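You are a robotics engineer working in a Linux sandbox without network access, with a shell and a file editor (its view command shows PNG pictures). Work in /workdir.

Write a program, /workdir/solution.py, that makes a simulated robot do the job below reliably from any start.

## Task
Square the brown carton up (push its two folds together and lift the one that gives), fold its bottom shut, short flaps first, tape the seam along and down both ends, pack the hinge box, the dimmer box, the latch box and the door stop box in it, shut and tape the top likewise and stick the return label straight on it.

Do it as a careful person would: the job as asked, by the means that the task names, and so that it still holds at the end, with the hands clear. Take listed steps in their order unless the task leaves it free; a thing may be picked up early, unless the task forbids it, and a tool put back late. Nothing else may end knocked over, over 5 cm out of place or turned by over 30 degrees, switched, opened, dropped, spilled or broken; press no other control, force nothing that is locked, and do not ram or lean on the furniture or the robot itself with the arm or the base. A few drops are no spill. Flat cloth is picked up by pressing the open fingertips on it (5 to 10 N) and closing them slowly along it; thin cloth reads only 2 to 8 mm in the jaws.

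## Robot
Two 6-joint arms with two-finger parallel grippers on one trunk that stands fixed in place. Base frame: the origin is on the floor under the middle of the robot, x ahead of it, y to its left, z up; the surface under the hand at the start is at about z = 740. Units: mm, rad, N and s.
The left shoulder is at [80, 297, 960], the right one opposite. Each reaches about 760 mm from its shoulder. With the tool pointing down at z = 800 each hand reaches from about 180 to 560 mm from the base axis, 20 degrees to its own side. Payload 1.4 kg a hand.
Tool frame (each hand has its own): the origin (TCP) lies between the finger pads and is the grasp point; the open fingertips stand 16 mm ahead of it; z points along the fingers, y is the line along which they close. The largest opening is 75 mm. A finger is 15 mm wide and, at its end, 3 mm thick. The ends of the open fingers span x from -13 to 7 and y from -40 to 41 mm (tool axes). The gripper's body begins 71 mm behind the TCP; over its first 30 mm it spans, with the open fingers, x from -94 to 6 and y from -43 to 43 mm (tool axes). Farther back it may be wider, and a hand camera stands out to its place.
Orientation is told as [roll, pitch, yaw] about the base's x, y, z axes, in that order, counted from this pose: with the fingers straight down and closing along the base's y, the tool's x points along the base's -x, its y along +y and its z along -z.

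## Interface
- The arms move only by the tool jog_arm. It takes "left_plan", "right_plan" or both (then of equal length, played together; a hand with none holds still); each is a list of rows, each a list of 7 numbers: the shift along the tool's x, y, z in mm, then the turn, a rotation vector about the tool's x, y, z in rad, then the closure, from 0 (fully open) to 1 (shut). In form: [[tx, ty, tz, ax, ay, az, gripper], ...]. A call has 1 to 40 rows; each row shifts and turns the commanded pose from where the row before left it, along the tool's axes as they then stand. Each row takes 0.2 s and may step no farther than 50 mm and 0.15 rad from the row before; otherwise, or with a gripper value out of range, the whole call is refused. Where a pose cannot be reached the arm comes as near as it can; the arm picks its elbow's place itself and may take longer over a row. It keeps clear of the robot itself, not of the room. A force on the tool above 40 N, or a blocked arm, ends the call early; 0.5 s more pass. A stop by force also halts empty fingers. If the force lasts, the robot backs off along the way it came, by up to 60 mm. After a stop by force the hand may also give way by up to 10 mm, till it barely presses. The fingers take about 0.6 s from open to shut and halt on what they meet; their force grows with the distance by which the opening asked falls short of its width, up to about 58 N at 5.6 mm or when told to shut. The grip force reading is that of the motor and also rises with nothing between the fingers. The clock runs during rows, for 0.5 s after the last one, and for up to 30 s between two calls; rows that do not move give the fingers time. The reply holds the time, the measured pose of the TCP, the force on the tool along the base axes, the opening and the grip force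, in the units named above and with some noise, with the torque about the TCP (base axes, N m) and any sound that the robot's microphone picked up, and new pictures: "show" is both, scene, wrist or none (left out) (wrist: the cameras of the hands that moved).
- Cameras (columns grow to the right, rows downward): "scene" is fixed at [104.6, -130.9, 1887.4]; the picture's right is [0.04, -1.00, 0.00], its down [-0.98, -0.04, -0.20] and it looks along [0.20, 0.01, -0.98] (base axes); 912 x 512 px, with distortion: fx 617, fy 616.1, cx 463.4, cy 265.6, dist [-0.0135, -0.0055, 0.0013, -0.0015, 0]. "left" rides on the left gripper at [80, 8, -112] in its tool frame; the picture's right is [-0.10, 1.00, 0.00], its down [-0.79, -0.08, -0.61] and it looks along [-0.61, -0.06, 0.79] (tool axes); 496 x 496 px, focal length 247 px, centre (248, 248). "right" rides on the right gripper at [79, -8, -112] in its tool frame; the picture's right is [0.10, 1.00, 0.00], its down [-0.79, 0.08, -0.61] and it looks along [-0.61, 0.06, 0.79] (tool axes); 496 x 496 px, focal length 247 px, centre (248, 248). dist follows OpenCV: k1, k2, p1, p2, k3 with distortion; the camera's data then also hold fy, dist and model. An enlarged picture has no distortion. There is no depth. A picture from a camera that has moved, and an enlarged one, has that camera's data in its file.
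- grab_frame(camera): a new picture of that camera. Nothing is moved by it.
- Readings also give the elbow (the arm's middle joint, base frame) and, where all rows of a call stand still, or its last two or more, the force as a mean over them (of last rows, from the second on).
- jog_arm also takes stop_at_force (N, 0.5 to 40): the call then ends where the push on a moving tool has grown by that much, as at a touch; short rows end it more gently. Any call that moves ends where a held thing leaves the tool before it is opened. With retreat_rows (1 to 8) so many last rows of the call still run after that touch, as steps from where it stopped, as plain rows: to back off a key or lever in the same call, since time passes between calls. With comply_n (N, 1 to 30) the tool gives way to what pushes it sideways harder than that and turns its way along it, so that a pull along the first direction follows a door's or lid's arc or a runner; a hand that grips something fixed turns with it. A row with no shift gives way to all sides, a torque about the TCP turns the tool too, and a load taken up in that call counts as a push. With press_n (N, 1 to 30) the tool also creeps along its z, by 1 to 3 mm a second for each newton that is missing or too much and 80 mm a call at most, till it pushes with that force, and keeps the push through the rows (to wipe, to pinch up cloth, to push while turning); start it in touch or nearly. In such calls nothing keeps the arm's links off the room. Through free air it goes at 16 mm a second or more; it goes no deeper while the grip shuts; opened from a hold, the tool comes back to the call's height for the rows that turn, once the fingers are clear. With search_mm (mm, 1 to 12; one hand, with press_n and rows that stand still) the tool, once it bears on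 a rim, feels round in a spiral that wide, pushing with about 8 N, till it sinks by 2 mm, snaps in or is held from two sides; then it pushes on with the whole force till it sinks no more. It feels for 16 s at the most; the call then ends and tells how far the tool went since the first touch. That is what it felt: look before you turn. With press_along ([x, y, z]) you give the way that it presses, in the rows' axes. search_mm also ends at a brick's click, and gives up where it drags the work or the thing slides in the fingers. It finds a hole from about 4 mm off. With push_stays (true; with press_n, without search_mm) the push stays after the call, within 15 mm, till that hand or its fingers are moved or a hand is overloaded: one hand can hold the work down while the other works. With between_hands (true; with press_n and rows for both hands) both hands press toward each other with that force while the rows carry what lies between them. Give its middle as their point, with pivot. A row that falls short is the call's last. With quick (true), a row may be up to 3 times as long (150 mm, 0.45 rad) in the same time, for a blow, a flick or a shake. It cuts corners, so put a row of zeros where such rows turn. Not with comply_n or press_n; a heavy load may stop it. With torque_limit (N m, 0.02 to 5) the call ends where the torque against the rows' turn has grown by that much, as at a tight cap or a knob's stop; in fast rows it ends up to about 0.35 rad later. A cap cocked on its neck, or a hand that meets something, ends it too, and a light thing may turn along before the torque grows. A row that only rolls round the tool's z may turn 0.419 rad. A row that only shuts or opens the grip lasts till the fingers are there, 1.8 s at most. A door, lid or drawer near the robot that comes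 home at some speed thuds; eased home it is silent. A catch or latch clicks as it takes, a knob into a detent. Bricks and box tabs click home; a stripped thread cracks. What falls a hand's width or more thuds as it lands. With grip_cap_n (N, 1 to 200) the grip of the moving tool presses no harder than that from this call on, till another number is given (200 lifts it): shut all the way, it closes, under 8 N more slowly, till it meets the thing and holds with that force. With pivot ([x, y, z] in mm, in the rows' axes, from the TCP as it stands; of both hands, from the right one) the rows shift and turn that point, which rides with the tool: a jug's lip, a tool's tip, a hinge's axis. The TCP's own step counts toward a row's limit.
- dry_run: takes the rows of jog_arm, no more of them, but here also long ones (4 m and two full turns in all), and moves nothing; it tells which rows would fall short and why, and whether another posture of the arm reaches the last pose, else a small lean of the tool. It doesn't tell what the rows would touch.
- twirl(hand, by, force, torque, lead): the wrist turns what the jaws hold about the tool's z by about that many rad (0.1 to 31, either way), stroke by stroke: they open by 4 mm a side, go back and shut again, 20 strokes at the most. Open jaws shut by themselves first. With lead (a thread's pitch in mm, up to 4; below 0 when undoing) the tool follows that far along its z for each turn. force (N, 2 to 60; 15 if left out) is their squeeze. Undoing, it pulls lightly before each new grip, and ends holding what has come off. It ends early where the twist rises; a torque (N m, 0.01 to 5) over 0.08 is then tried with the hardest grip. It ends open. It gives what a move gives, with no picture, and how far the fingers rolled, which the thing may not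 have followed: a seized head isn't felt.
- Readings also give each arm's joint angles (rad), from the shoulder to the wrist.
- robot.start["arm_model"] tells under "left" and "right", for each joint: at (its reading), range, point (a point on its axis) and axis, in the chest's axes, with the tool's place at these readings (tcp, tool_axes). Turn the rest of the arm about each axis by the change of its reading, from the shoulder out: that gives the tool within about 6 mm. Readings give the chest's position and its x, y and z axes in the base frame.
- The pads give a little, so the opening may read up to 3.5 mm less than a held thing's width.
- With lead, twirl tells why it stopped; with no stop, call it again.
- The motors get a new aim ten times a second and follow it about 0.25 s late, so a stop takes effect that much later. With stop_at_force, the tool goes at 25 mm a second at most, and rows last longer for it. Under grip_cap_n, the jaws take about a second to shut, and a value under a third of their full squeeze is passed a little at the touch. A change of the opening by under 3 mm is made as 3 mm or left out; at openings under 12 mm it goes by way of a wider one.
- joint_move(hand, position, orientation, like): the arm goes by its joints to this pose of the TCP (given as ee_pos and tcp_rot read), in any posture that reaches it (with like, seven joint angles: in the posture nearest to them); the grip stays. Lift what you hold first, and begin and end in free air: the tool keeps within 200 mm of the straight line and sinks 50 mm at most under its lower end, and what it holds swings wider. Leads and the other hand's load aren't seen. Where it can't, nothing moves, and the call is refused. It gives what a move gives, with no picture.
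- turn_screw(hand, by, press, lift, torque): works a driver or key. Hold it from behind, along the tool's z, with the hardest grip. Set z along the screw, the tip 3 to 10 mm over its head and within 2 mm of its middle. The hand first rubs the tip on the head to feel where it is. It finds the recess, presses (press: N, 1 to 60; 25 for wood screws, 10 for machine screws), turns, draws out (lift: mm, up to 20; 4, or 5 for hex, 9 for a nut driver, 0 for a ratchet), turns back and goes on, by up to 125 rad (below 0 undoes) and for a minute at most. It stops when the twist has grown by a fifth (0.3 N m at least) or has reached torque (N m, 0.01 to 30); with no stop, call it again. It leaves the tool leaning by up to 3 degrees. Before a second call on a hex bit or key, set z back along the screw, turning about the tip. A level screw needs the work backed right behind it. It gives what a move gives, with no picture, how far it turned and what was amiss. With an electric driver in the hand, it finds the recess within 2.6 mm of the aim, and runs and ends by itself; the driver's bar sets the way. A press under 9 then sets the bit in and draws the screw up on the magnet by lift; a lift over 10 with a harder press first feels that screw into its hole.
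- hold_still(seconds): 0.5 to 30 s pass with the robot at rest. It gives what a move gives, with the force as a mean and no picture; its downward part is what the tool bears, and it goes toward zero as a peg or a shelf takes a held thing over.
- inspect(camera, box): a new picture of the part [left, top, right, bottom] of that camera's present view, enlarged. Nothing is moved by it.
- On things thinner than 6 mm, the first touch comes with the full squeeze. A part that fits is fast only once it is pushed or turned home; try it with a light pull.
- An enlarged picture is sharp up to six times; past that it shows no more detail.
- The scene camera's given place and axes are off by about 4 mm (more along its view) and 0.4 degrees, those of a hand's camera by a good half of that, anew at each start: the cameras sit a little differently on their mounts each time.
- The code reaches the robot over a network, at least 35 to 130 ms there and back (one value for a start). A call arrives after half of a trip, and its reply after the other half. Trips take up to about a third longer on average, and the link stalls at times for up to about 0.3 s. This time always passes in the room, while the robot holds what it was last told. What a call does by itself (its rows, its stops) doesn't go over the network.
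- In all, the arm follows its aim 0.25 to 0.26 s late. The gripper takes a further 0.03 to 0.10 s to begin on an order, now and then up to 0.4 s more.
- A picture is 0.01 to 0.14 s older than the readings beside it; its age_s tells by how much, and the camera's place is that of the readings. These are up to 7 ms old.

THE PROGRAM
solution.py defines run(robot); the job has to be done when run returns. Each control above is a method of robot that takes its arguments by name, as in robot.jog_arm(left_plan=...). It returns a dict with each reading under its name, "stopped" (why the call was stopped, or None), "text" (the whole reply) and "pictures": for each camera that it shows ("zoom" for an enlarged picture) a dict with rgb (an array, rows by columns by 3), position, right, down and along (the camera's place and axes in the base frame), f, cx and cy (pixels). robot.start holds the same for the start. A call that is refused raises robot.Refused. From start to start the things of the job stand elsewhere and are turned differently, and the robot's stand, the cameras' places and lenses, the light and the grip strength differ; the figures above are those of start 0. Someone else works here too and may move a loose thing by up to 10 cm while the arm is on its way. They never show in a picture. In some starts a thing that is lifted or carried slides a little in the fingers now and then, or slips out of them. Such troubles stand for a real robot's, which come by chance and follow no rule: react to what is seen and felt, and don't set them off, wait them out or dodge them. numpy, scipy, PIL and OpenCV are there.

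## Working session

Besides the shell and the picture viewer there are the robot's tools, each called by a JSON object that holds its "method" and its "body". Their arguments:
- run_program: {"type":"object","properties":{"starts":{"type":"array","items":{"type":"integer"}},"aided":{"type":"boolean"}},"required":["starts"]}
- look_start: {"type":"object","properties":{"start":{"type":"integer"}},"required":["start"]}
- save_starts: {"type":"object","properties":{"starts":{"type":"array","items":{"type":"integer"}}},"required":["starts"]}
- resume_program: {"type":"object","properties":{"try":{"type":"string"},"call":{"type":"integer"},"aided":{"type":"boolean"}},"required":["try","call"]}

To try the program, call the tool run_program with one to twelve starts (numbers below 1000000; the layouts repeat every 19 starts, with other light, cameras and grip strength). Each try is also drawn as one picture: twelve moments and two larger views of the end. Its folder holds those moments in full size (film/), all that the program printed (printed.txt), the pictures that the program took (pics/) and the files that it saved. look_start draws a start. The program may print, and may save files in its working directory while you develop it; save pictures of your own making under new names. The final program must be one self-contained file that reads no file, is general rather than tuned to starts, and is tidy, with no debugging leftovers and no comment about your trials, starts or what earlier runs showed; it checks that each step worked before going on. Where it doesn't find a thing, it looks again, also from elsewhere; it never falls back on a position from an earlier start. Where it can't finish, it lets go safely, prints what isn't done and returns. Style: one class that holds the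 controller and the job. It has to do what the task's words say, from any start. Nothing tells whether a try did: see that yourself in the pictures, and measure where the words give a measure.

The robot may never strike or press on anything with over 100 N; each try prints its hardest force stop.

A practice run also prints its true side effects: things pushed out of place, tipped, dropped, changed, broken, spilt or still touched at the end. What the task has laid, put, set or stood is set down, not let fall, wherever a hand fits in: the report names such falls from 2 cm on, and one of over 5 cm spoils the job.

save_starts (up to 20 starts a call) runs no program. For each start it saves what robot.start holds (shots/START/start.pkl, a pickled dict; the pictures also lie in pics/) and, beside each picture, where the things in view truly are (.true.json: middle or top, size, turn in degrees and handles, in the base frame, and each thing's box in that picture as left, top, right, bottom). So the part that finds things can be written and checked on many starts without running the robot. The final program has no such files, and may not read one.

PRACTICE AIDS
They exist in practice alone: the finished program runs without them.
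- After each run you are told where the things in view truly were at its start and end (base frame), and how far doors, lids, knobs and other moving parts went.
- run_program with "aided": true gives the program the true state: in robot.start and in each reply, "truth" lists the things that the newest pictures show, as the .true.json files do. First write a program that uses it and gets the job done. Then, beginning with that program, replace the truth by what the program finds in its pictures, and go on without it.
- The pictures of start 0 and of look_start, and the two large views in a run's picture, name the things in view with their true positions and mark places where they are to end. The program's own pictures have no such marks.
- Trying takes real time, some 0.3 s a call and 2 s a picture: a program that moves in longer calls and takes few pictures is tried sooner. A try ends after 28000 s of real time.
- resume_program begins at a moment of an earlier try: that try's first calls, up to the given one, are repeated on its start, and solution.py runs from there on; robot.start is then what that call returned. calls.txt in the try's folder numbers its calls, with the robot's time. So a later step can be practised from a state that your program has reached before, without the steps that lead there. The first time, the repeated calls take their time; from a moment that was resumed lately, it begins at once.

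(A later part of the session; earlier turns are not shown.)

```bash
cd /workdir && cat src/12_planning.py src/20_calibration.py src/22_seeing.py src/28_layout.py
```

```text
    # ---- keeping clear of things

    def blocks(self, *without):
        found = {"table": [Block(Pose((0, 0, TABLE - 50)), (4000, 4000, 100))],
                 "trunk": [Block(Pose((-20, 0, 885)), (360, 820, 30)), Block(Pose((-50, 0, 1400)), (70, 70, 1000))],
                 "carton": self.carton.blocks() if self.carton else [], **self.things}
        return [block for name, blocks in found.items() if name not in without for block in blocks]

    def balls(self, hand, pose=None, opening=None):
        q = pose if isinstance(pose, np.ndarray) else inverse(hand, pose or self.aim(hand))[0]
        if opening is None:
            opening = max(self.width(hand), 75 * (1 - self.grip[hand]))
        return arm_balls(hand, q, opening, self.held[hand])

    def rate(self, hand, way, blocks, opening=None, other=None, touching=0, enough=15.0, beat=-999.0):
        """The least of joint room (degrees) and clearance (mm) along a way. Blocks may be given pose by pose."""
        worst = enough
        for pose in way:
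            worst = min(worst, self.room(hand, pose))
            if worst <= beat:
                return worst
        for i, pose in enumerate(way):
            balls = self.balls(hand, pose, opening)
            if touching:
                balls = balls[norm(balls[:, :3] - pose(0, 0, 16)) > touching]
            worst = min(worst, distance(balls, blocks[i] if isinstance(blocks[0], list) else blocks),
                        999 if other is None else ball_distance(balls, other) - 18)
            if worst <= beat:
                break
        return worst

    def choose(self, hand, make, options, blocks, opening=None, other=None, touching=0, enough=15.0, least=0.0, what="the work"):
        """The first of the options whose way is rated high enough, or else the best."""
        option, rating = self.best(options, lambda o, beat: self.rate(hand, make(*o), blocks, opening, other, touching, enough, beat), enough)
        self.need(rating >= least, "the %s hand has no room for %s" % (hand, what))
        return option

    def raised(self, hand, up):
        """The hand's pose with the fingertips higher up, pitched outward as far as the reach asks."""
        pose = self.aim(hand)
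        across = unit(np.cross(pose.p - (60, 300 * SIDE[hand], 0), UP))
        poses = (tip_at(pose(0, 0, 16) + up * UP, rot(across * np.radians(pitch)) @ pose.R) for pitch in range(0, 46, 3))
        return self.best(poses, lambda p, _: self.room(hand, p), 5)[0]

    def route(self, hand, goal, blocks, opening=None):
        """Joint angles to pass through on a free way to the goal (two random trees, then short cuts)."""
        other = self.balls(OTHER[hand])
        ends = [inverse(hand, pose)[0] for pose in (self.aim(hand), goal)]
        low, high = LIMITS[:, 0] + self.offset[hand] + 0.04, LIMITS[:, 1] + self.offset[hand] - 0.04

        def gap(balls):
            return min(distance(balls, blocks), ball_distance(balls, other) - 18)

        end_balls = [self.balls(hand, q, opening) for q in ends]
        end_gaps = [gap(balls) - 2 for balls in end_balls]

        def free(a, b):
            t = 0.0
            while t < 1:
                balls = self.balls(hand, a + t * (b - a), opening)
                needed = min([20.0] + [g + 0.1 * norm(balls - e).max() for g, e in zip(end_gaps, end_balls)])
                spare = gap(balls) - needed
                if spare < 0:
                    return False
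                t += (0.8 * spare + 6) / (100 * norm(self.balls(hand, a + (t + 0.01) * (b - a), opening) - balls).max() + 1e-6)
            return True

        if free(*ends):
            return ends[1:]
        random = np.random.default_rng(0)
        trees = [[[q]] for q in ends]
        for attempt in range(1500):
            own, far = trees[attempt % 2], trees[1 - attempt % 2]
            wish = ends[0] + random.uniform(0, 1, 6) * (ends[1] - ends[0]) + random.normal(0, 0.3 + attempt / 2000, 6)
            branch = min(own, key=lambda b: norm(b[-1] - wish))
            step = np.clip(wish, low, high) - branch[-1]
            q = branch[-1] + step * min(1.0, random.uniform(0.1, 0.9) / norm(step))
            if not free(q, branch[-1]):
                continue
            own.append(branch + [q])
            meeting = min(far, key=lambda b: norm(b[-1] - q))
            if free(q, meeting[-1]):
                path = (own[-1] + meeting[::-1])[::1 - 2 * (attempt % 2)]
                for _ in range(40):
                    i, j = sorted(random.choice(len(path) - 1, 2, replace=False))
                    a, b = [path[k] + random.uniform() * (path[k + 1] - path[k]) for k in (i, j)]
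                    if free(a, b):
                        path = path[:i + 1] + [a, b] + path[j + 1:]
                corners = [0]
                while corners[-1] < len(path) - 1:
                    i = corners[-1]
                    corners.append(next(j for j in range(len(path) - 1, i, -1) if j == i + 1 or free(path[i], path[j])))
                return [path[i] for i in corners[1:]]
        raise Failed("no free way for the %s arm" % hand)

    def travel(self, hand, goal, opening=None, blocks=None, speed=220.0):
        """Bring a hand to a pose through free air, around what stands in the way."""
        widest = None if opening is None else max(opening, self.width(hand))
        way = [forward(hand, q) for q in self.route(hand, goal, self.blocks() if blocks is None else blocks, widest)]
        if not self.go(hand, [pose for pose in way for _ in range(2)], joints=True, speed=speed, spin=40,
                       grip=None if opening is None else 1 - opening / 75):
            raise Failed("the %s arm met something on its way" % hand)

    def travel_both(self, **goals):
        """Bring both hands to their (pose, opening), in an order in which neither is in the other's way."""
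        gaps = {h: ball_distance(self.balls(h, *goals[h]), self.balls(OTHER[h])) for h in HANDS}
        first = max(HANDS, key=gaps.get)
        if gaps[first] < 35:
            self.watch(OTHER[first], self.carton.pose.p)
        for hand in (first, OTHER[first]):
            self.travel(hand, *goals[hand])

    def watch(self, hand, point):
        """Take a hand out of the way, also of the scene camera, with its own camera turned to a point."""
        side, eye = SIDE[hand], self.scene.pose.p
        sight = [Block(Pose(point + t * (eye - point), axes(eye - point, x=(1, 0, 0))), (330 * (1 - t), 330 * (1 - t), 150)) for t in (0.1, 0.25, 0.4, 0.55)]
        blocks, other = self.blocks(), self.balls(OTHER[hand])

        def pose(height, azimuth, radius, roll):
            wrist = vec(60, 300 * side, height) + rz(side * azimuth) @ vec(radius, 0, 0)
            aim = unit(point - wrist)
            return Pose(wrist, pointing(heading(aim), -np.degrees(np.arcsin(aim[2])), side * roll)) @ Pose((44, 0, 166))

        def rating(goal, beat):
            if self.rate(hand, [goal], blocks, 75, other, enough=40, beat=5) <= 5 or distance(self.balls(hand, goal, 75), blocks) < 30:
                return -900.0
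            return distance(self.balls(hand, goal, 75), sight)

        goal, _ = self.best((pose(*o) for o in product((1170, 1110), (5, 25, -15, 50), (250, 320, 200), (0, 45, -45))), rating, 0)
        if norm(goal.p - self.aim(hand).p) > 25:
            self.travel(hand, goal, 75)
    # ---- cameras and self-calibration

    def place_view(self, view):
        """Give a view the corrected place of its camera."""
        if view.name == "scene":
            view.pose = view.told @ self.lens_error["scene"]
        else:
            tool = self.corrected(view.name, view.told @ self.mount[view.name].inv())
            view.pose = tool @ self.mount[view.name] @ self.lens_error[view.name]
        return view

    def look(self, camera, box=None):
        if box is None:
            picture = self.robot.grab_frame(camera=camera)["pictures"][camera]
        else:
            picture = self.robot.inspect(camera=camera, box=[int(v) for v in box])["pictures"]["zoom"]
        view = self.place_view(View(camera, picture))
        view.hands = {h: (self.read(h), self.width(h)) for h in HANDS}
        return view

    @staticmethod
    def features(view):
        """SIFT features of a picture and of slanted copies of it, so that far-apart views match."""
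        gray = cv2.cvtColor(view.rgb, cv2.COLOR_RGB2GRAY)
        mask = np.full(gray.shape, 255, np.uint8)
        if view.name != "scene":
            outline = [(240, 200), (258, 200), (330, 315), (405, 340), (405, 420), (355, 496), (140, 496), (90, 420),
                       (90, 340), (168, 315)]
            cv2.fillPoly(mask, [np.int32(outline * view.size / 496)], 0)
        sift = cv2.SIFT_create(nfeatures=900 if view.name != "scene" else 2000, contrastThreshold=0.015)
        places, marks = [np.zeros((0, 2))], [np.zeros((0, 128), np.float32)]
        for squeeze, angle in ((1, 0), (1.8, 0), (1.8, 45), (1.8, 90), (1.8, 135)):
            M = 1.3 * np.diag([1 / squeeze, 1]) @ rz(angle)[:2, :2]
            corners = vec([(0, 0), (1, 0), (0, 1), (1, 1)]) * view.size @ M.T
            warp, size = np.c_[M, -corners.min(0)], tuple(int(v) for v in np.ptp(corners, axis=0))
            keys, marked = sift.detectAndCompute(cv2.warpAffine(gray, warp, size, flags=cv2.INTER_CUBIC),
                                                 cv2.erode(cv2.warpAffine(mask, warp, size), np.ones((9, 9))))
            if keys:
                places.append((vec([k.pt for k in keys]) - 0.25 - warp[:, 2]) @ np.linalg.inv(M).T + 0.5)
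                marks.append(np.sqrt(marked / marked.sum(1, keepdims=True)))
        return np.vstack(places), np.vstack(marks)

    def match_views(self, views):
        """Pairs of rays that meet in one point: both views' numbers and both rays."""
        found = [self.features(v) for v in views]
        pairs = []
        for i, (places_i, marks_i) in enumerate(found):
            for j, (places_j, marks_j) in enumerate(found[:i]):
                if views[i].name == views[j].name == "scene" or min(len(places_i), len(places_j)) < 20:
                    continue
                likeness = marks_i @ marks_j.T
                best = likeness.argmax(1)
                top = likeness[np.arange(len(best)), best]
                keep = np.flatnonzero((top > 0.88) & (top >= likeness.max(0)[best]))
                elsewhere = np.abs(places_j[None] - places_j[best[keep]][:, None]).max(2) > 5
                second = np.where(elsewhere, likeness[keep], 0).max(1)
                keep = keep[1 - top[keep] < 0.56 * (1 - second)]
                if len(keep) >= 8:
                    pairs.append(np.c_[np.tile([i, j], (len(keep), 1)), views[i].rays(places_i[keep]),
                                       views[j].rays(places_j[best[keep]])])
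        if not pairs:
            raise Failed("the cameras see nothing in common")
        pairs = np.vstack(pairs)
        return pairs[:, 0].astype(int), pairs[:, 1].astype(int), pairs[:, 2:5], pairs[:, 5:8]

    def calibrate(self, views):
        """Find the joint offsets and camera mounts with which the rays of matched features meet."""
        first, second, rays_a, rays_b = self.match_views(views)
        n = len(views)
        lens = np.r_[[0.005] * 3, [2.0] * 3]
        arm = np.r_[np.radians([1.5, 0.6, 0.6, 2.5, 2.5, 3.0]), lens]
        play = np.r_[[0.0015] * 3, [0.5] * 3]
        spread = np.r_[arm, arm, [0.007] * 3, [4.0] * 3,
                       np.ravel([play * (0.02 if v.name == "scene" else 1) for v in views])]

        def cameras(x):
            for k, hand in enumerate(HANDS):
                self.offset[hand] = x[12 * k:12 * k + 6].copy()
            for name, k in (("left", 6), ("right", 18), ("scene", 24)):
                self.lens_error[name] = Pose(x[k + 3:k + 6], rot(x[k:k + 3]))
            return [self.place_view(v).pose for v in views]

        x = np.zeros(len(spread))
        for scale in [0.06] * 3 + [0.025] * 3 + [0.01] * 4 + [0.004] * 4 + [0.002] * 6:
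            chain = np.c_[np.zeros((6 * n, 30)), np.eye(6 * n)]
            moved = [cameras(x + np.eye(len(x))[k] * spread * 0.01) for k in range(30)]
            poses = cameras(x)
            for k in range(30):
                chain[:, k] = np.ravel([np.r_[log(b.R @ a.R.T), b.p - a.p] for a, b in zip(poses, moved[k])]) / (0.01 * spread[k])
            own = x[30:].reshape(n, 6)
            R = vec([rot(d[:3]) @ pose.R for d, pose in zip(own, poses)])
            P = vec([pose.p for pose in poses]) + own[:, 3:]
            a, b = np.einsum("nij,nj->ni", R[first], rays_a), np.einsum("nij,nj->ni", R[second], rays_b)
            length = norm(P[second] - P[first])[:, None]
            t = (P[second] - P[first]) / length
            normal = np.cross(a, b)
            miss = (normal * t).sum(1)
            lever = np.hypot(norm(np.cross(b, t)), norm(np.cross(t, a))) + 1e-6
            weight = (lever > 0.2) / (1 + (miss / lever / scale) ** 2) / (lever * scale * 2)
            slide = (normal - t * miss[:, None]) / length
            values = np.c_[np.cross(a, np.cross(b, t)), -slide, np.cross(b, np.cross(t, a)), slide] * weight[:, None]
            columns = np.c_[6 * first[:, None] + np.arange(6), 6 * second[:, None] + np.arange(6)]
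            J = sparse.csr_matrix((values.ravel(), (np.repeat(np.arange(len(miss)), 12), columns.ravel())),
                                  shape=(len(miss), 6 * n))
            x -= np.linalg.solve(chain.T @ (J.T @ J).toarray() @ chain + np.diag(spread ** -2.0),
                                 chain.T @ (J.T @ (miss * weight)) + x / spread ** 2)
        cameras(x)
        self.goal = {h: self.corrected(h, self.sent[h]) for h in HANDS}
        good = np.abs(miss / lever) < 0.003
        return good.sum(), good.mean()

    def survey(self):
        """Look over the table from several postures with both hands, and calibrate on those pictures."""
        postures = [((230, 430, 1030), (0, -25, 0)), ((400, 400, 940), (-55, -35, 10)), ((330, 170, 1060), (25, -35, -20)),
                    ((400, 150, 910), (65, -5, 0)), ((210, 190, 960), (-25, -25, 25)), ((340, 330, 1010), (15, -10, -30)),
                    ((250, 500, 990), (-20, -10, 0))]
        views = []
        self.move(**{h: Pose(np.maximum(self.aim(h).p, (-999, -999, 980)), self.aim(h).R) for h in HANDS}, grip=1.0)
        for (x, y, z), (yaw, pitch, roll) in postures:
            goals = {h: Pose((x, s * y, z), rz(s * yaw) @ rx(s * roll) @ ry(pitch) @ DOWN) for h, s in SIDE.items()}
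            self.move(**goals, joints=True, speed=220, spin=40, rest=2)
            views += [self.look(h) for h in HANDS]
        views.append(self.look("scene"))
        count, share = self.calibrate(views)
        self.place_view(self.scene)
        if count < 500 or share < 0.4:
            raise Failed("the cameras could not be calibrated")
        return views


    # ---- seeing

    def views_of(self, point, radius, cameras=("scene", "left", "right")):
        """Enlarged pictures round a point, from those cameras that have it in view."""
        views = []
        for camera in cameras:
            whole = self.scene if camera == "scene" else self.lens[camera]
            if camera != "scene":
                whole.pose = self.at(camera) @ self.mount[camera]
            middle = whole.project(point)
            if whole.inside(middle, -40):
                half = radius * whole.f[0] / max(radius, (point - whole.pose.p) @ whole.pose.R[:, 2])
                box = np.r_[np.maximum(middle - half, 0), np.minimum(middle + half, whole.size)]
                views.append(self.look(camera, box if (box[2:] - box[:2]).max() < 0.85 * whole.size[0] else None))
        return views

    def screened(self, views, *without):
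        """The views, knowing what the arms and the known things hide in them."""
        for view in views:
            if view.balls is None:
                arms = {h: arm_balls(h, inverse(h, read)[0] + self.offset[h], width) for h, (read, width) in view.hands.items()}
                view.balls = np.vstack([*arms.values(), *[chain(arms[h][-1], (70, 300 * SIDE[h], 940, 55), 4) for h in HANDS]])
            view.grey = self.grey.get(view.name)
        return [view.screen(self.blocks("table", *without)) for view in views]

    def learn_grey(self, views):
        """The colour of the table in each camera."""
        table = np.stack(np.meshgrid(np.arange(260, 620, 12), np.arange(-460, 500, 12), TABLE), -1)[:, :, 0]
        for name in ("scene",) + HANDS:
            found = np.vstack([v.sample(v.sees(table)[0], v.rgb)[v.sees(table)[1]] for v in self.screened(views) if v.name == name])
            self.grey[name] = np.median(found[np.ptp(found, axis=1) < 0.3 * found.max(1)], 0)

    # ---- where the work is done

    def on_table(self, point):
        return cv2.pointPolygonTest(self.table, (float(point[0]), float(point[1])), True)

    @staticmethod
    def best(options, rating, enough):
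        """The first option that is rated high enough, or else the best, with its rating."""
        found, top = None, -999.0
        for option in options:
            this = rating(option, top)
            if this > top:
                found, top = option, this
            if top >= enough:
                break
        return found, top

    @staticmethod
    def spots_round(x, y, yaw, xs, ys, yaws=(0,)):
        return [spot_at(x + dx, y + dy, yaw + turn) for dx, dy, turn in sorted(product(xs, ys, yaws), key=lambda d: norm(vec(d) * (1, 1, 3)))]

    def standing_room(self, spot, blocks):
        """How well the standing carton keeps clear of blocks, and stays on the table."""
        foot = Block(spot + 20 * UP, np.r_[2 * Carton.HALF[:2], 16])
        return min(distance(foot.balls(), blocks), 45 + min(self.on_table(corner) for corner in foot.corners()))

    def plan_spots(self):
        """Spots for folding the flaps, for taping and for packing, as the arms need them and the room allows."""
        fixed = self.blocks("table", "carton", "gun", *BOXES)

        def taping(spot, beat):
            rating = self.standing_room(spot, fixed + self.things["gun"])
            for height in (Carton.ON_FLAPS, Carton.ON_BOTTOM):
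                if rating > beat:
                    rating = min(rating, self.plan_stroke(spot + height * UP, Gun.BACKHAND, fixed)[-1])
            return rating

        def standing(spot, _):
            return self.standing_room(spot, fixed)

        self.tape_spot = self.best(self.spots_round(455, -20, 57, range(-45, 61, 15), range(-40, 121, 20), (-6, 0, 6, 12)), taping, 14)[0]
        self.fold_spot = self.best(self.spots_round(425, 5, 22, range(-40, 81, 10), (0, 15)), standing, 22)[0]
        self.pack_spot = self.best(self.spots_round(405, 85, 12, range(-40, 81, 10), (0, 15)), standing, 22)[0]
        self.zone = [Block(spot + 95 * UP, np.r_[2 * Carton.HALF[:2], 190])
                     for spot in (self.tape_spot, self.tape_spot.toward(self.fold_spot, 0.5), self.fold_spot, self.pack_spot)]
```

```bash
cd /workdir && cat src/30_squaring.py src/40_turning.py src/45_folding.py
```

```text
    # ---- squaring up

    @staticmethod
    def fold_at(hand, square):
        """Where a hand's fold lies, from the carton's spot."""
        return vec(0, 116, np.interp(square, (20, 45), (-1.6, 2))) if hand == "left" else vec(0, -118 - 166 * cos(square), 166 * sin(square) - 1.2)

    def on_fold(self, hand, spot, square, along, pitch, lean, shift=(0, 0, 0), force=(0, 0, 0)):
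        """The corner of the shut fingertips on a fold."""
        side = SIDE[hand]
        if hand == "left":
            lean += np.interp(square, (50, 100), (0, 50 - lean))
        R = spot.R @ rx(-side * lean) @ ry(-pitch) @ DOWN
        self.point[hand] = vec(7, -3 * side, 16)
        point = spot(self.fold_at(hand, square) + (along, 0, 0) + shift)
        return Pose(point - R @ self.point[hand], R).pushing(spot.R @ vec(force), point)

    def opening_spots(self):
        """Where the carton is opened (out from under the trunk) and where it slides to as its right fold rises."""
        spot = self.carton.spot
        begin = spot + (max(0.0, 352 + 120 * abs(sin(spot.yaw())) - spot.p[0]), 0, 0)
        slides = np.linspace(max(0.0, begin.p[1] - 40), 0, 8)
        around = self.blocks("table", "carton", *BOXES)
        return begin, self.best((begin @ Pose((0, -slide, 0)) for slide in slides),
                                lambda end, _: distance(Block(end + 20 * UP, (272, 247, 16)).balls(), around), 30)[0]

    def square_up(self, attempt=0):
        """Push the two folds together, lift the right one and bend the carton past square, so that it stays open."""
        spot, (begin, end) = self.carton.spot, self.opening_spots()
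        blocks, lift = self.blocks("table", "carton"), (0, 1.5, -1.5, 3)[attempt % 4]

        def slid(square):
            return begin.toward(end, np.clip((cos(25) - cos(square)) / cos(25), 0, 1))

        def way(hand, *style):
            out = (0, 9 * SIDE[hand], 0)
            ready = self.on_fold(hand, spot, 2, *style, out)
            return [ready + 70 * UP, ready] + [self.on_fold(hand, slid(a), a, *style) for a in (2, 50, 100, 117 - 17 * SIDE[hand])]

        def styles(along):
            found = {}
            for hand, pitches, leans in (("left", (25, 10, 40, 0, -15), (28, 18)), ("right", (35, 22, 48, 8), (20, 12, 30))):
                found[hand] = self.best(product([along], pitches, leans), lambda o, beat: self.rate(hand, way(hand, *o), blocks, 0, beat=beat), 7)
            return found

        style = self.best(map(styles, (0, -20, 20, -38, 38)), lambda found, _: min(found[h][1] for h in HANDS), 7)[0]
        self.note("styles", str(style))
        self.need(min(style[h][1] for h in HANDS) > -3, "there is no room at the carton's folds")
        style = {h: style[h][0] for h in HANDS}
        self.travel_both(**{h: (way(h, *style[h])[0], 0) for h in HANDS})
        self.need(self.find_carton() < 5, "the carton was moved")
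        spot = self.carton.spot
        trim = self.settle(**{h: way(h, *style[h])[1] + lift * UP * (h == "right") for h in HANDS})

        def squeeze(place, square, force, shift=0.0):
            toward = unit(self.fold_at("left", square) - self.fold_at("right", square))
            return {"left": self.on_fold("left", place, square, *style["left"], force=(0, -force * toward[1], -0.7 * (square < 30))),
                    "right": self.on_fold("right", place, square, *style["right"], (0, 0, shift), force * toward)}

        def span():
            return norm(self.at("left")(self.point["left"]) - self.at("right")(self.point["right"]))

        for place, square, force in ((spot, 2, 0), (spot, 2, 8), (begin, 2, 8), (begin, 10, 8), (begin, 10, 16), (begin, 13, 19)):
            self.move(**{h: goal + trim[h] for h, goal in squeeze(place, square, force, lift).items()}, speed=35, rest=2)
            self.note("press", square, force, span())
            self.need(span() > 375, "a finger slipped off its fold")
        for square in (18, 24, 31, 38, 46, 55, 64, 73, 82, 91, 100):
            arm = 240 * 170 * sin(square) / norm(self.fold_at("left", square) - self.fold_at("right", square))
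            self.firm(**squeeze(slid(square), square, min(16.0, 520 / arm)), cap=4, speed=30,
                      free={"left": UP, **({"right": spot.R[:, 1]} if square < 35 else {})})
            self.note("open", square, span())
            self.on_track("left", "right", within=30)
        self.ease()

        def press(square, moment, out=0.0):
            down = min(6.0, max(0.0, moment - 84) / (170 * sin(square - 90) + 34)) if square > 90 else 0
            return self.on_fold("right", end, square, *style["right"], (0, 0, 2 + out), (0, 0.2 * down + 0.5 * (moment > 0), -down))

        self.go("right", press(103, 400))
        away = self.aim("left").ahead(0)
        self.go("left", [away + end.R @ vec(0, 14, 8), away + end.R @ vec(0, 40, 70), away + end.R @ vec(0, 150, 150)])
        for square in (110, 118, 126, 133, 137):
            self.firm(right=press(square, 400 + 12 * (square - 110)), cap=2.5, rest=2 * (square > 135))
            self.note("bend", square)
        self.ease()
        self.go("right", [press(a, 6 * (a - 80)) for a in range(130, 89, -8)] + [press(85, 0, 12), press(85, 0, 45)], speed=60)
        self.carton = self.carton.moved(end, 78)

    # ---- turning the carton

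    def stand_up(self, spot, height):
        """Take the lying carton by the near flap of its roof and rock it over its far edge onto its far end."""
        carton = self.carton
        foot = vec(-Carton.HALF[0], 0, -height)
        reach = vec(Carton.WIDTH * (sin(carton.square) - 0.5), 0, Carton.LONG + 68) - foot
        poise = np.degrees(np.arctan2(reach[2], reach[0]))
        start = Pose(carton.flap(2)(0, 0, 68), carton.spot.R)
        end = spot @ Pose((foot[0], -Carton.WIDTH / 2 * cos(carton.square), 0))

        def pose(turn, roll, dip, steep, tilt):
            rise = ry(tilt - 90) @ reach
            place = start.toward(end @ Pose((max(rise[0], 0), 0, 0)), np.clip((tilt - 15) / (poise - 15), 0, 1))
            R = place.R @ ry(np.clip(tilt + 8, dip, steep)) @ pointing(turn, 0, roll)
            bearing = np.interp(tilt, (poise - 8, poise, 80, 90), (0, 11, 8, 0))
            return Pose(np.r_[place.p[:2], TABLE + rise[2] - bearing if tilt else start.p[2]], R).ahead(-7)

        def way(*option):
            return [pose(*option, 0).ahead(-45)] + [pose(*option, t) for t in (0, 25, 42, poise, 75, 90)]

        hand, loose = "right", max(poise + 6, 58)
        options = [(turn, roll, dip, steep) for dip, steep, turn, roll in product((24, 30, 36), (60, 52), (0, 15, -15, 30), (90, -90))]
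        option = self.choose(hand, way, options, self.blocks("carton"), 34, enough=8, what="standing the carton up")
        self.travel(hand, way(*option)[0], 40)
        self.go(hand, pose(*option, 0), speed=60, rest=1)
        self.pinch(hand)
        self.go(hand, [pose(*option, t) for t in np.linspace(5, loose, 12)], speed=80)
        self.note("poised")
        self.go(hand, [pose(*option, t) for t in np.linspace(loose, 80, 4)], speed=70, grip=1 - 15 / 75)
        self.go(hand, [pose(*option, t) for t in (85, 90)], speed=50, grip=1 - 24 / 75, rest=2)
        self.go(hand, [pose(*option, 90), pose(*option[:3], 48, 90).ahead(-20) + 28 * UP], speed=60, grip=0.4)
        self.carton = Carton(spot, height, carton.square, carton.upper, carton.lower)

    def topple(self, spot):
        """Lift the carton by its near upper corners between two fingertips, so that it swings over, and lay it on its far wall."""
        point = vec(-62, 0, 27)
        reach = point - (Carton.HALF[0], 0, -Carton.ON_FLAPS)
        arc = [spot @ Pose(ry(tilt) @ reach - (Carton.ON_FLAPS, 0, 0)) for tilt in (50, 58, 66, 74, 81, 87, 90)]
        first = self.carton.pose @ Pose(point)
        high = Pose(np.r_[first.p[:2], arc[0].p[2] + 10], first.R)

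        def goal(hand, cant, lean, axle, gap=0.0, force=0.0, weight=0.0):
            side = SIDE[hand]
            R = axle.R @ rx(-side * cant) @ ry(-lean) @ DOWN
            self.point[hand] = vec(np.clip(lean, -7, 7), side * 37.5, 16)
            touch = axle(0, side * (Carton.HALF[1] + gap), 0)
            return Pose(touch - R @ self.point[hand], R).pushing(axle.R @ vec(0, -side * force, weight / 2), touch)

        def style(hand, leans, *places):
            return vec(self.choose(hand, lambda *o: [goal(hand, *o, *place) for place in places], product((42, 52), leans),
                                   self.blocks("carton"), 75, enough=10, what="the carton's ends"))

        styles = {h: (style(h, (25, 10, 40, -10, 55, 70), (first + 45 * UP, 15), (first,), (high,)),
                      style(h, (25, 10, -10), (arc[0] + 10 * UP,), (arc[-1],))) for h in HANDS}

        def both(t, *place):
            return {h: goal(h, *(1 - t) * styles[h][0] + t * styles[h][1], *place) for h in HANDS}

        self.travel_both(**{h: (pose, 75) for h, pose in both(0, first + 45 * UP, 15).items()})
        self.settle(within=1.5, **both(0, first, 10))
        for force in (0, 4, 9):
            self.firm(**both(0, first, -1, force), free={"left": first.R[:, 1]}, cap=4)
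            self.note("clamp", force)
        self.on_track("left", "right")
        for t, axle in ([(0, first.toward(high, t)) for t in (0.2, 0.45, 0.7, 1)]
                        + [(t, high.toward(arc[0] + 10 * UP, t)) for t in np.linspace(0, 1, 7)[1:]] + [(1, axle) for axle in arc]):
            weight = np.interp(axle.p[2], (arc[0].p[2] - 5, high.p[2]), (1.3, 2.5))
            self.firm(**both(t, axle, -1, 9, weight), free={"left": axle.R[:, 1]}, cap=4)
            self.note("topple", axle.p[2])
            self.on_track("left", "right", within=25)
        self.ease()
        self.move(**{h: [both(1, arc[-1], 18)[h], both(1, arc[-1] + 50 * UP, 18)[h]] for h in HANDS}, speed=60)
        self.carton = Carton(spot, None, 90, self.carton.lower[[0, 1, 3, 2]], self.carton.upper[[0, 1, 3, 2]])

    # ---- flaps

    @staticmethod
    def astride(hand, wall, lean, cant=0.0):
        """Tool axes that point down a wall and close across it, the wrist leaning toward the shoulder."""
        along = wall.R[:, 1] * np.sign(wall.R[:, 1] @ (wall.p - vec(60, 300 * SIDE[hand], 0)))
        return rot(wall.R[:, 1] * np.radians(cant)) @ pointing(heading(along), 90 - lean)

    def pinch(self, *hands):
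        self.move(**{h: self.aim(h) for h in hands}, grip=1.0, rest=3, grip_cap_n=200)
        self.need(min(self.width(h) for h in hands) > 1.0, "a flap was missed")

    def let_go(self, hand, opening=40, rise=50):
        self.jaws(hand, opening, rest=1)
        self.go(hand, [self.raised(hand, rise / 2), self.raised(hand, rise)], speed=100)

    def take_ends(self, spot):
        """Pinch both short flaps and set the carton square on a spot."""
        square, grasps = self.carton.moved(spot, 90), {}
        for k, hand in enumerate(HANDS):
            def way(lean):
                poses = [Pose(c.flap(k)(0, SIDE[hand] * 27, 74), self.astride(hand, c.wall(k)[0], lean)) for c in (self.carton, square)]
                return [poses[0] + (0, 0, 40)] + poses

            grasps[hand] = way(*self.choose(hand, way, product((20, 28, 36, 44)), self.blocks("carton"), 55, enough=6,
                                            what="taking a short flap"))
        self.travel_both(**{h: (grasps[h][0], 55) for h in HANDS})
        self.move(**{h: grasps[h][1] for h in HANDS}, speed=70)
        self.pinch(*HANDS)
        self.move(**{h: grasps[h][2] for h in HANDS}, speed=60, rest=1)
        self.carton, self.point = square, {h: vec(0, 0, 16) for h in HANDS}

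    def tuck(self, hand, k):
        """Push a pinched short flap in, far enough past shut to make up for its springing back. The other hand holds the carton."""
        wall, other = self.carton.wall(k)[0], OTHER[hand]
        hold = self.aim(other).ahead(0)

        def pose(lean, angle):
            radius, opening = np.interp(angle, (100, 134), (60, 36)), min(4 + angle, 36)
            flap = self.carton.flap(k, 1, angle)
            point = flap(0, SIDE[hand] * 27, radius)
            goal = tip_at(point - wall.R[:, 0] * opening / 2, self.astride(hand, wall, lean))
            return goal.pushing(-flap.R[:, 0] * min(240, 15 * angle) / radius, point)

        lean, = self.choose(hand, lambda lean: [pose(lean, a) for a in (30, 85, 134)], product((10, 18, 26, 32)),
                            self.blocks("carton") + self.carton.blocks()[6:8], 36, self.balls(other), enough=5, least=-8, what="a short flap")
        for angle in (5, 12, 20, 30, 42, 55, 70, 85, 100, 112, 122, 130, 134):
            goal = pose(lean, angle)
            self.firm(**{hand: goal, other: hold.pushing(-goal.push[:3] * (1, 1, 0) - 5 * UP)}, free={other: UP},
                      grip={hand: 1 - min(4 + angle, 36) / 75})
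            self.note("push", angle)
            self.on_track(hand)
        self.ease()
        self.move(**{hand: [pose(lean, 112), pose(lean, 85).ahead(0)], other: hold}, speed=90)
        self.let_go(hand, 36, 100)
        self.carton.upper[k] = 78

    def keel(self, cant):
        """The shut right fingers with their long back edge level on both short flaps."""
        R = self.carton.pose.R @ rz(90) @ rx(cant) @ pointing(0, 50, 180)
        return Pose(self.carton.pose(-22, 52, Carton.SHORT + 1) - R @ vec(-8, 0, 16), R)

    def on_side(self, k, y, R, angle, opening=0.0, push=0.0, slant=0.0):
        """The outer pad's end on a long flap, pushing down on it at a slant toward the seam."""
        side = 1 - 2 * (k % 2)
        point = self.carton.flap(k, 1, angle)(min(opening, 2), side * y, 66)
        outward = R[:, 1] * np.sign(side * R[:, 1] @ self.carton.pose.R[:, 0])
        force = self.carton.pose.R @ ry(side * slant) @ UP * -push
        return tip_at(point - outward * opening / 2, R).pushing(force, point)

    def on_far(self, lean, angle, tilt, *push):
        return self.on_side(2, 94, self.carton.pose.R @ ry(-tilt) @ pointing(-90, 90 - lean), angle, *push)

    def on_near(self, cant, y, lean, angle, *push):
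        return self.on_side(3, y, self.carton.pose.R @ ry(-cant) @ pointing(90, 90 - lean, 180), angle, *push)

    def fold_in(self):
        """Fold the short flaps in and the far flap half over them, and turn the carton onto the spot for taping.
        The hands stay on the long flaps."""
        self.take_ends(self.fold_spot)
        self.tuck("left", 0)
        carton, around, far, near = self.carton, self.blocks("carton"), self.on_far, self.on_near

        def turned(pose, t=1.0):
            turn = carton.spot.toward(self.tape_spot, t) @ carton.spot.inv()
            return Pose(turn(pose.p), turn.R @ pose.R, np.r_[turn.R @ pose.push[:3], turn.R @ pose.push[3:]])

        lean, = self.choose("left", lambda lean: [far(lean, 0, 0), far(lean, 42, 42), turned(far(lean, 42, 42))],
                            product((42, 36, 30, 24)), around, 20, enough=6, what="the far flap")
        self.travel("left", far(lean, 0, 0) + 45 * UP, 56)
        self.go("left", far(lean, 0, 0), speed=70)
        self.pinch("left")
        self.tuck("right", 1)
        keel = self.keel(*self.choose("right", lambda cant: [self.keel(cant) + up * UP for up in (100, 0)], product((0, -8, -14)),
                                      around + carton.blocks()[6:8], 0, enough=4, least=-8, what="the short flaps"))
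        self.travel("right", keel + 100 * UP, 0)
        self.go("right", [keel + 15 * UP, keel + 2 * UP], speed=70)
        self.go("left", [far(lean, angle, angle, 0, 6, 8) for angle in range(0, 43, 6)], speed=60, spin=25)
        self.note("far")
        self.go("right", [keel + 15 * UP, keel + 95 * UP])
        carton.upper[2] = 42
        option = self.choose("right", lambda *o: [near(25, *o[1:], 0).ahead(-40), near(*o, 0), turned(near(*o, 0))],
                             product((12, 18, 25), (-35, -55, -70), (0, 10, -10, 20)), around, 40, enough=10, what="the near flap")
        self.travel("right", near(25, *option[1:], 0).ahead(-40), 50)
        self.go("right", [near(*option, 0), near(*option, -option[0])], speed=70)
        self.pinch("right")
        self.move(**{h: [turned(self.aim(h), t) for t in np.linspace(0.125, 1, 8)] for h in HANDS}, speed=50, spin=15, rest=1)
        self.carton = carton.moved(self.tape_spot)
        self.note("turned")

    def press_shut(self):
        """Press the long flaps down, the far one first. The left hand stays on both."""
        carton, around, far, near = self.carton, self.blocks("carton"), self.on_far, self.on_near
        begin = carton.upper.copy()
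        lean, = self.choose("left", lambda lean: [far(lean, 42, 42), far(lean, 90, -10)], product((42, 36, 30, 24)), around, 20, enough=6,
                            what="the far flap")
        option = self.choose("right", lambda *o: [near(*o, a) for a in (begin[3], 90)], product((12, 18, 25), (-35, -55, -70), (0, 10, -10, 20)),
                             around, 40, enough=10, what="the near flap")
        hold = self.aim("right") if self.grip["right"] == 1 else None
        if not hold:
            self.travel_both(left=(far(lean, begin[2], 36, 30) + 50 * UP, 30), right=(near(25, *option[1:], begin[3], 36) + 40 * UP, 36))
        for angle in (42, 46, 52, 60, 70, 80, 90, 91, 92):
            if angle >= begin[2] if hold else angle > max(50, begin[2]):
                opening = np.interp(angle, (42, 46, 60, 91, 92), (0, 20, 36, 36, 0))
                goal = far(lean, min(angle, 91), np.interp(angle, (46, 90), (42, -10)), opening, 8, (0.85 if hold else 0.4) * (90 - angle))
                helper = {"right": hold.pushing(-goal.push[:3] * (0.7, 0.7, 0) - 4 * UP)} if hold else {}
                self.firm(left=goal, **helper, grip={"left": 1 - opening / 75}, free={"right": UP})
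                self.note("far", angle)
                self.on_track("left")
        self.ease()
        carton.upper[2], hold = 90, far(lean, 90, -10)
        self.move(left=hold.pushing(-20 * UP, hold(0, 0, 16)), right=near(*option, begin[3]) + 6 * UP, grip={"right": 1 - 36 / 75}, rest=1)
        for angle in (0, 8, 16, 26, 38, 50, 64, 78, 90, 90):
            if angle >= begin[3]:
                goal = near(*option, angle, 36, min(8, 3 + angle / 6), 0.55 * (90 - angle))
                self.firm(right=goal, left=hold.pushing(-goal.push[:3] * (0.6, 0.6, 0) - 20 * UP, hold(0, 0, 16)),
                          free={"left": UP, "right": carton.flap(3, 1, angle).R[:, 2]})
                self.note("near", angle)
                self.on_track("left", "right", within=25)
        self.ease()
        self.go("left", far(lean, 90, -10, 0, 8))
        self.go("left", far(lean, 90, -10, 44, 8), grip=1 - 44 / 75, speed=50, rest=1)
        self.move(left=far(lean, 90, 0, 44).pushing(-18 * UP, carton.pose(0, 94, 52)))
        self.go("right", [self.aim("right").ahead(0), self.raised("right", 50)], speed=80)
        self.note("pin")
        carton.upper[:] = 90
```

```bash
cd /workdir && cat src/50_taping.py src/60_packing.py src/70_label.py
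```

```text
    # ---- the tape gun

    def take_gun(self, grasp):
        """Grip the lying gun's handle and lift it."""
        for _ in range(3):
            self.travel("right", self.gun @ grasp + 70 * UP, 55)
            if self.find_gun() < 12:
                break
        goal = self.gun @ grasp
        self.go("right", goal + 45 * UP, speed=80)
        self.settle(right=goal)
        self.jaws("right", 0, grip_cap_n=200)
        self.need(15 < self.width("right") < 26, "the tape gun's handle was missed")
        self.hold = self.gun.inv() @ self.at("right")
        self.hold.p[1] = grasp.p[1]
        self.load["right"], self.held["right"] = (Gun.WEIGHT, self.hold.inv()(Gun.MIDDLE)), placed(self.hold.inv(), Gun.BALLS)
        self.things.pop("gun", None)
        self.go("right", goal + 70 * UP, speed=80, rest=2)
        self.need(self.holds("right", 22), "the tape gun slipped out")

    def lay_gun(self, place):
        goal = place @ self.hold
        self.travel("right", goal + 80 * UP)
        self.go("right", goal + 10 * UP, speed=70)
        goal += self.settle(within=2, right=goal + 8 * UP)["right"] * (1, 1, 0)
        self.go("right", goal, speed=40, rest=1)
        self.load["right"] = self.held["right"] = None
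        self.go("right", goal, rest=2)
        self.let_go("right", 55, 70)
        self.gun, self.things["gun"] = place, Gun.blocks(place)

    def gun_rest(self):
        """A place where the gun lies turned so that the hand can grip it both ways round."""
        blocks = self.blocks("table", "gun") + self.zone

        def rating(place, beat):
            worst = min(self.on_table(place(-107, 60, 0)) - 30, self.on_table(place.p), distance(placed(place, Gun.BALLS), blocks) - 6)
            way = [place @ grasp + up * UP for grasp in (Gun.BACKHAND, Gun.FOREHAND) for up in (0, 75)] if worst > beat else []
            return min(worst, self.rate("right", way, blocks, 55, beat=beat))

        places = [spot_at(x, y, yaw) @ Pose((107, -60, Gun.HEIGHT - TABLE)) for x, y, yaw in
                  sorted(product(range(220, 640, 20), range(-620, -150, 20), range(-110, 131, 10)), key=lambda o: np.hypot(o[0] - 350, o[1] + 300))]
        place, room = self.best(places, rating, 14)
        self.note("rest", place.p, place.yaw(), room)
        self.need(room > 0, "there is no room to turn the tape gun")
        return place

    def plan_stroke(self, carton, hold, blocks):
        """The gun's tilt down the last wall, the left hand's pose that steadies the carton meanwhile, and their rating."""
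        kept, self.held["right"] = self.held["right"], placed(hold.inv(), Gun.BALLS)
        found = []
        for tilt in (46, 58, 70):
            way = [carton @ Pose((0, y, z), Gun.upright(t)) @ hold for y, z, t in ((-150, 10, 5), (-135, 70, 5), (142, 70, tilt), (142, 12, tilt))]
            other = np.vstack([self.balls("right", pose, 20) for pose in way[2:]])
            poses = (tip_at(carton(66, y, Carton.HALF[2] + 3), pointing(bearing, dip, roll))
                     for dip, roll, y, bearing in product((48, 36, 26), (0, -45, -90), (20, 70, -30), (-85, -100, -70)))
            steady, rating = self.best(poses, lambda p, beat: self.rate("left", [p], blocks, 0, other, beat=beat), 15)
            found.append((tilt, steady, min(rating, self.rate("right", way, blocks, 20))))
            if found[-1][2] >= 15:
                break
        self.held["right"] = kept
        return max(found, key=lambda plan: plan[2])

    def tape(self):
        """Draw the gun up the right end, along the seam and down the left end, while the left hand holds the carton."""
        carton = self.carton.pose
        holder = [self.aim("left").ahead(0), 18.0]
        last_tilt, steady, _ = self.plan_stroke(carton, self.hold, self.blocks("carton"))
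        wall, top = Carton.HALF[1] + Gun.ROLLER - 4, Carton.HALF[2] + Gun.ROLLER

        def roll(y, z, tilt, ahead=0.0, up=0.0, free=None):
            gun, force = carton @ Pose((0, y, z), Gun.upright(tilt)), carton.R @ vec(0, ahead, up)
            hold = holder[0].pushing(-holder[1] * UP - force * (0.4, 0.4, 0), holder[0](0, 0, 16))
            self.need(self.firm(right=(gun @ self.hold).pushing(force, gun.p), left=hold, cap=6,
                                free={"left": UP, **({"right": carton.R[:, free]} if free else {})}), "the tape gun was stopped")
            self.note("roll", y, z, carton.inv()(self.at("right")(self.point["right"])))
            self.on_track("right", within=26)
            return carton.inv()(self.at("right")(self.point["right"]))

        self.travel("right", carton @ Pose((0, -wall - 24, 20), Gun.upright(5)) @ self.hold)
        self.find_held_gun()
        carton = self.carton.pose
        self.point["right"] = self.hold.inv().p
        for gap, force in ((18, 0), (9, 0), (5, 0), (1, 2), (0, 5), (0, 7)):
            roll(-wall - gap, 6, 5, force, 0, force and 1)
        for z, force in ((15, 6), (24, 6), (33, 6), (41, 6), (47, 6), (53, 4), (58, 2), (64, 1)):
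            roll(-wall, z, 5, force, 1, 1)
        for _ in range(4):
            if roll(3 - wall, top + 6, 5, 0, 1, 1)[2] > top + 2:
                break
        roll(13 - wall, top + 5, 10)
        for y, force in ((-114, 0), (-113, 3), (-112, 7), (-98, 7), (-80, 7), (-60, 7), (-40, 7), (-20, 7), (0, 7)):
            roll(y, top, 15, 0.1 * force, -force, 2)
        self.ease("left")
        self.go("left", [holder[0], holder[0] + 35 * UP], speed=60)
        self.travel("left", steady + 30 * UP, 0)
        self.go("left", steady, speed=60)
        holder[:] = steady, 16.0
        for y in (0, 20, 40, 60, 80, 97, 108, 113):
            roll(y, top, np.interp(y, (0, 97), (20, last_tilt)), 0.7, -7, 2)
        roll(114, top + 2, last_tilt)
        for y, z in ((wall + 3, top + 3), (wall + 9, top - 8), (wall + 8, 42), (wall + 5, 40)):
            roll(y, z, last_tilt)
        for z, force in ((40, 2), (40, 6), (32, 6), (24, 6), (15, 6), (8, 6)):
            roll(wall, z, last_tilt, -force, -0.1 * force, 1)
        roll(wall + 6, 8, 30, -3, 0, 1)  # the blade comes onto the tape
        roll(wall + 20, 25, 40)
        self.ease()
        self.move(left=[steady, steady + 35 * UP], right=carton @ Pose((0, wall + 20, 90), Gun.upright(40)) @ self.hold, speed=80)
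        self.point["right"] = vec(0, 0, 16)

    # ---- the boxes

    def grasps(self, name, tilts, leans=(0,), shifts=(0, 12, -12, 22, -22)):
        """Poses of the tool across a box, in the box's axes."""
        height = self.things[name][0].size[2]
        return [Pose(R=rz(turn)) @ Pose((shift, 0, max(20.5 - height / 2, height / 2 - 10) + abs(lean) / 4), rx(lean) @ pointing(0, 90 + tilt))
                for lean, shift, tilt, turn in product(leans, shifts, tilts, (0, 180))]

    def grip_room(self, name, place, grasp, blocks, beat=-999.0):
        pose = place @ grasp
        return self.rate("left", [pose, pose + 30 * UP, pose + 60 * UP], blocks, self.things[name][0].size[1] + 14, enough=6, beat=beat)

    def any_grasp(self, name, more=()):
        box, blocks = self.things[name][0], self.blocks("table", name) + list(more)
        grasps = self.grasps(name, (-15, -30, 0, -42, 15, -52, 30), (0, 14, -14))
        return self.best(grasps, lambda grasp, beat: self.grip_room(name, box.pose, grasp, blocks, beat), 5)

    def take_box(self, name, grasp):
        """Grip a box and lift it. Returns False if it no longer lies where it was seen."""
        opening = self.things[name][0].size[1] + 16
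        self.travel("left", self.things[name][0].pose @ grasp + 60 * UP, opening)
        if self.find_box(name) > 8:
            return False
        box = self.things[name][0]
        goal = box.pose @ grasp
        goal += self.settle(within=1.5, left=goal + 36 * UP)["left"]
        self.go("left", goal, speed=50, rest=1)
        self.jaws("left", 0, rest=6, grip_cap_n=22)
        self.need(abs(self.width("left") + 1 - box.size[1]) < 6, "the %s was missed" % name)
        self.held["left"] = placed(grasp.inv(), Block(Pose(), box.size).balls(14))
        self.load["left"] = (2.0, grasp.inv().p)
        self.need(self.go("left", goal + 60 * UP, speed=80), "the %s slipped out" % name)
        return True

    def put_box(self, name, grasp, way):
        """Carry the held box along a way, set it down at its end and go back."""
        box = self.things[name][0]
        self.travel("left", way[0], blocks=self.blocks(name), speed=170)
        trim = self.settle(within=2, left=way[0])["left"]
        for pose in way[1:-1]:
            self.need(self.go("left", pose + trim, speed=80, rest=1), "the %s slipped out" % name)
            self.on_track("left", within=16)
            trim += np.clip(0.7 * (pose.p - self.at("left").p), -4, 4)
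        self.go("left", way[-1] + trim, speed=40)
        self.load["left"] = self.held["left"] = None
        self.go("left", way[-1] + trim * (1, 1, 0), rest=2)
        self.note("put", self.at("left").p - way[-1].p)
        self.jaws("left", box.size[1] + 7, grip_cap_n=200)
        box.pose = way[-1] @ grasp.inv()
        self.go("left", way[-2::-1], speed=90)

    def rake(self, name):
        """Draw a box that is out of reach nearer, with the fingertips over its far edge."""
        box = self.things[name][0]
        outward = unit((box.pose.p - (60, 300, 0)) * (1, 1, 0))
        across = box.pose.R[:, 1] * np.sign(box.pose.R[:, 1] @ outward)
        edge = box.pose.p + across * box.size[1] / 2 + UP * box.size[2] / 2

        def way(over, dip, roll):
            R = pointing(heading(outward + across), dip, roll)
            hook = Pose(edge + R[:, 2] * (over - 16) + UP * 6 / cos(dip), R)
            return [hook + 25 * UP, hook, hook - 100 * unit(outward + across)]

        above, hook, drawn = way(*self.choose("left", way, product((16, 10), (55, 45, 38, 32), (0, 45, -45, 90, -90)), self.blocks(name), 0,
                                              touching=30, enough=4, what="the " + name))
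        self.travel("left", above, 0)
        self.go("left", [hook, hook.pushing(-2 * UP), drawn.pushing(-2 * UP - outward), drawn + 40 * UP], speed=45)
        box.pose += drawn.p - hook.p

    def shift_box(self, name):
        """Move a box to a free place near the left arm."""
        grasp, room = self.any_grasp(name)
        if room < 1:
            return self.rake(name)
        box, blocks = self.things[name][0], self.blocks("table", name) + self.zone
        balls = Block(Pose(), box.size).balls(14)

        def rating(place, beat):
            worst = min((distance(placed(place, balls), blocks) - 20) / 3, self.on_table(place.p) - 55)
            return worst if worst <= beat else min(worst, self.grip_room(name, place, grasp, blocks, beat))

        turn = heading(grasp.R[:, 1]) - 90
        places = [Pose(vec(60, 300, box.pose.p[2]) + rz(azimuth) @ vec(radius, 0, 0), rz(azimuth - turn + skew)) for skew, radius, azimuth in
                  product((0, 40, -40, 80, -80), (350, 380, 320, 410, 290, 440, 470), sorted(range(-30, 61, 5), key=lambda a: abs(a - 10)))]
        place, room = self.best(places, rating, 5)
        self.need(room > 0, "there is no free place for the %s" % name)
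        if self.take_box(name, grasp):
            self.put_box(name, grasp, [place @ grasp + up * UP for up in (60, 10, 0)])

    def way_in(self, name, grasp, across, along):
        """The way down between the flaps to a place on the carton's floor."""
        size, carton = self.things[name][0].size, self.carton.pose
        place = carton @ Pose((across * (size[1] / 2 + 6), along, size[2] / 2 + Carton.BOARD / 2 - Carton.SHORT), rz(-heading(grasp.R[:, 1])))
        down = place @ grasp
        tilt = np.degrees(np.arcsin(down.R[:, 2] @ carton.R[:, 1]))
        way = []
        for up, steepest in ((215, -22), (160, -22), (105, -8), (50, 90)):
            now = min(tilt, steepest)
            y = np.interp(now, (-45, -25, -5, 5, 15, 25), (-70, -45, -15, 0, 20, 45))
            way.append(carton @ Pose((0, y, down.p[2] - carton.p[2] + up), pointing(-90, 90 + now)))
        return way + [down + 46 * UP, down + 12 * UP, down]

    def pack(self, name, across, first):
        """Put a box into a row: at the left end if it is the row's first, else at the right end."""
        box = self.things[name][0]
        along = box.size[0] / 2 - 6 if first else box.size[0] / 2 - 114
        around, inside = self.blocks("table", name), self.blocks("table", "carton", name) + self.carton.blocks()[:8]

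        def rating(grasp, beat):
            worst = self.grip_room(name, box.pose, grasp, around, beat)
            if worst <= beat:
                return worst
            return min(worst, 3 + self.rate("left", self.way_in(name, grasp, across, along), inside, box.size[1], beat=beat - 3))

        grasp, room = self.best(self.grasps(name, (8, 14, 2, 20) if first else (-28, -22, -35, -15, -42)), rating, 4)
        self.note("pack", name, room, grasp.p)
        if room < 0.5:
            self.shift_box(name)
        elif self.take_box(name, grasp):
            self.put_box(name, grasp, self.way_in(name, grasp, across, along))

    # ---- the label

    def stick_label(self):
        """Take the label by its free end, lay it on the near flap, and wipe it down with the other hand."""
        top = self.carton.pose @ Pose((-42, 0, Carton.HALF[2]), rz(-90))
        blocks = self.blocks("feeder")

        def way(dip, bearing, roll, lift):
            grasp = Pose((-52, 0, 0), pointing(bearing, dip, roll))
            laid = top @ Pose((-19, 0, 0), ry(lift)) @ Pose((19, 0, 33 * sin(dip))) @ grasp
            return [(self.label @ grasp).ahead(-35), self.label @ grasp, self.label @ (grasp + (-25, 0, 70)), laid + 70 * UP, laid]

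        options = sorted(product((20, 26, 32, 40), (0, 15, -15, 30, -30), (90, -90), (5, 15, 25)), key=lambda o: o[0] + abs(o[1]) + o[3] / 2)
        before, grasp, lifted, above, laid = way(*self.choose("right", way, options, blocks, 24, touching=45, enough=4, what="the label"))
        self.travel("right", before, 24)
        self.settle(within=1.5, right=grasp + 2 * UP)
        self.jaws("right", 0, grip_cap_n=200)
        self.go("right", [grasp.toward(lifted, 0.3), lifted], speed=40)
        self.held["right"] = chain((0, 0, 30, 30), (0, 0, 80, 38), 3)
        self.travel("right", above, speed=150)
        self.held["right"] = None
        self.note("above")
        self.settle(within=1.5, right=laid + 55 * UP)
        self.note("hover")
        self.go("right", laid + 25 * UP, speed=30, rest=1)
        self.note("half")
        self.go("right", laid, speed=30, rest=1)
        self.note("laid")

        def tip(bearing, dip, x, y, force=0.0):
            pose = tip_at(top(x, y, 3), pointing(bearing, dip))
            return pose.pushing(-force * UP, pose(0, 0, 16))

        style = self.choose("left", lambda *o: [tip(*o, 30, 0) + 40 * UP, tip(*o, 30, 0), tip(*o, 0, 0)], product((-80, -95, -60, -110), (50, 40, 60)),
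                            self.blocks("carton"), 0, self.balls("right"), enough=10, what="pressing the label")
        self.travel("left", tip(*style, 30, 0) + 40 * UP, 0)
        self.go("left", [tip(*style, 30, 0), tip(*style, 30, 0, 7)], speed=50, rest=3)
        self.note("pressed")
        self.jaws("right", 10)
        self.note("opened")
        self.go("right", [laid.ahead(-40), laid.ahead(-40) + 60 * UP], speed=40)
        self.note("away")
        self.watch("right", top.p)
        for x in (0, -38):
            self.go("left", tip(*style, x, 0, 7), speed=30, rest=3)
            self.note("wipe")
        self.go("left", [tip(*style, -38, 0), tip(*style, -38, 0) + 40 * UP], speed=60)
```

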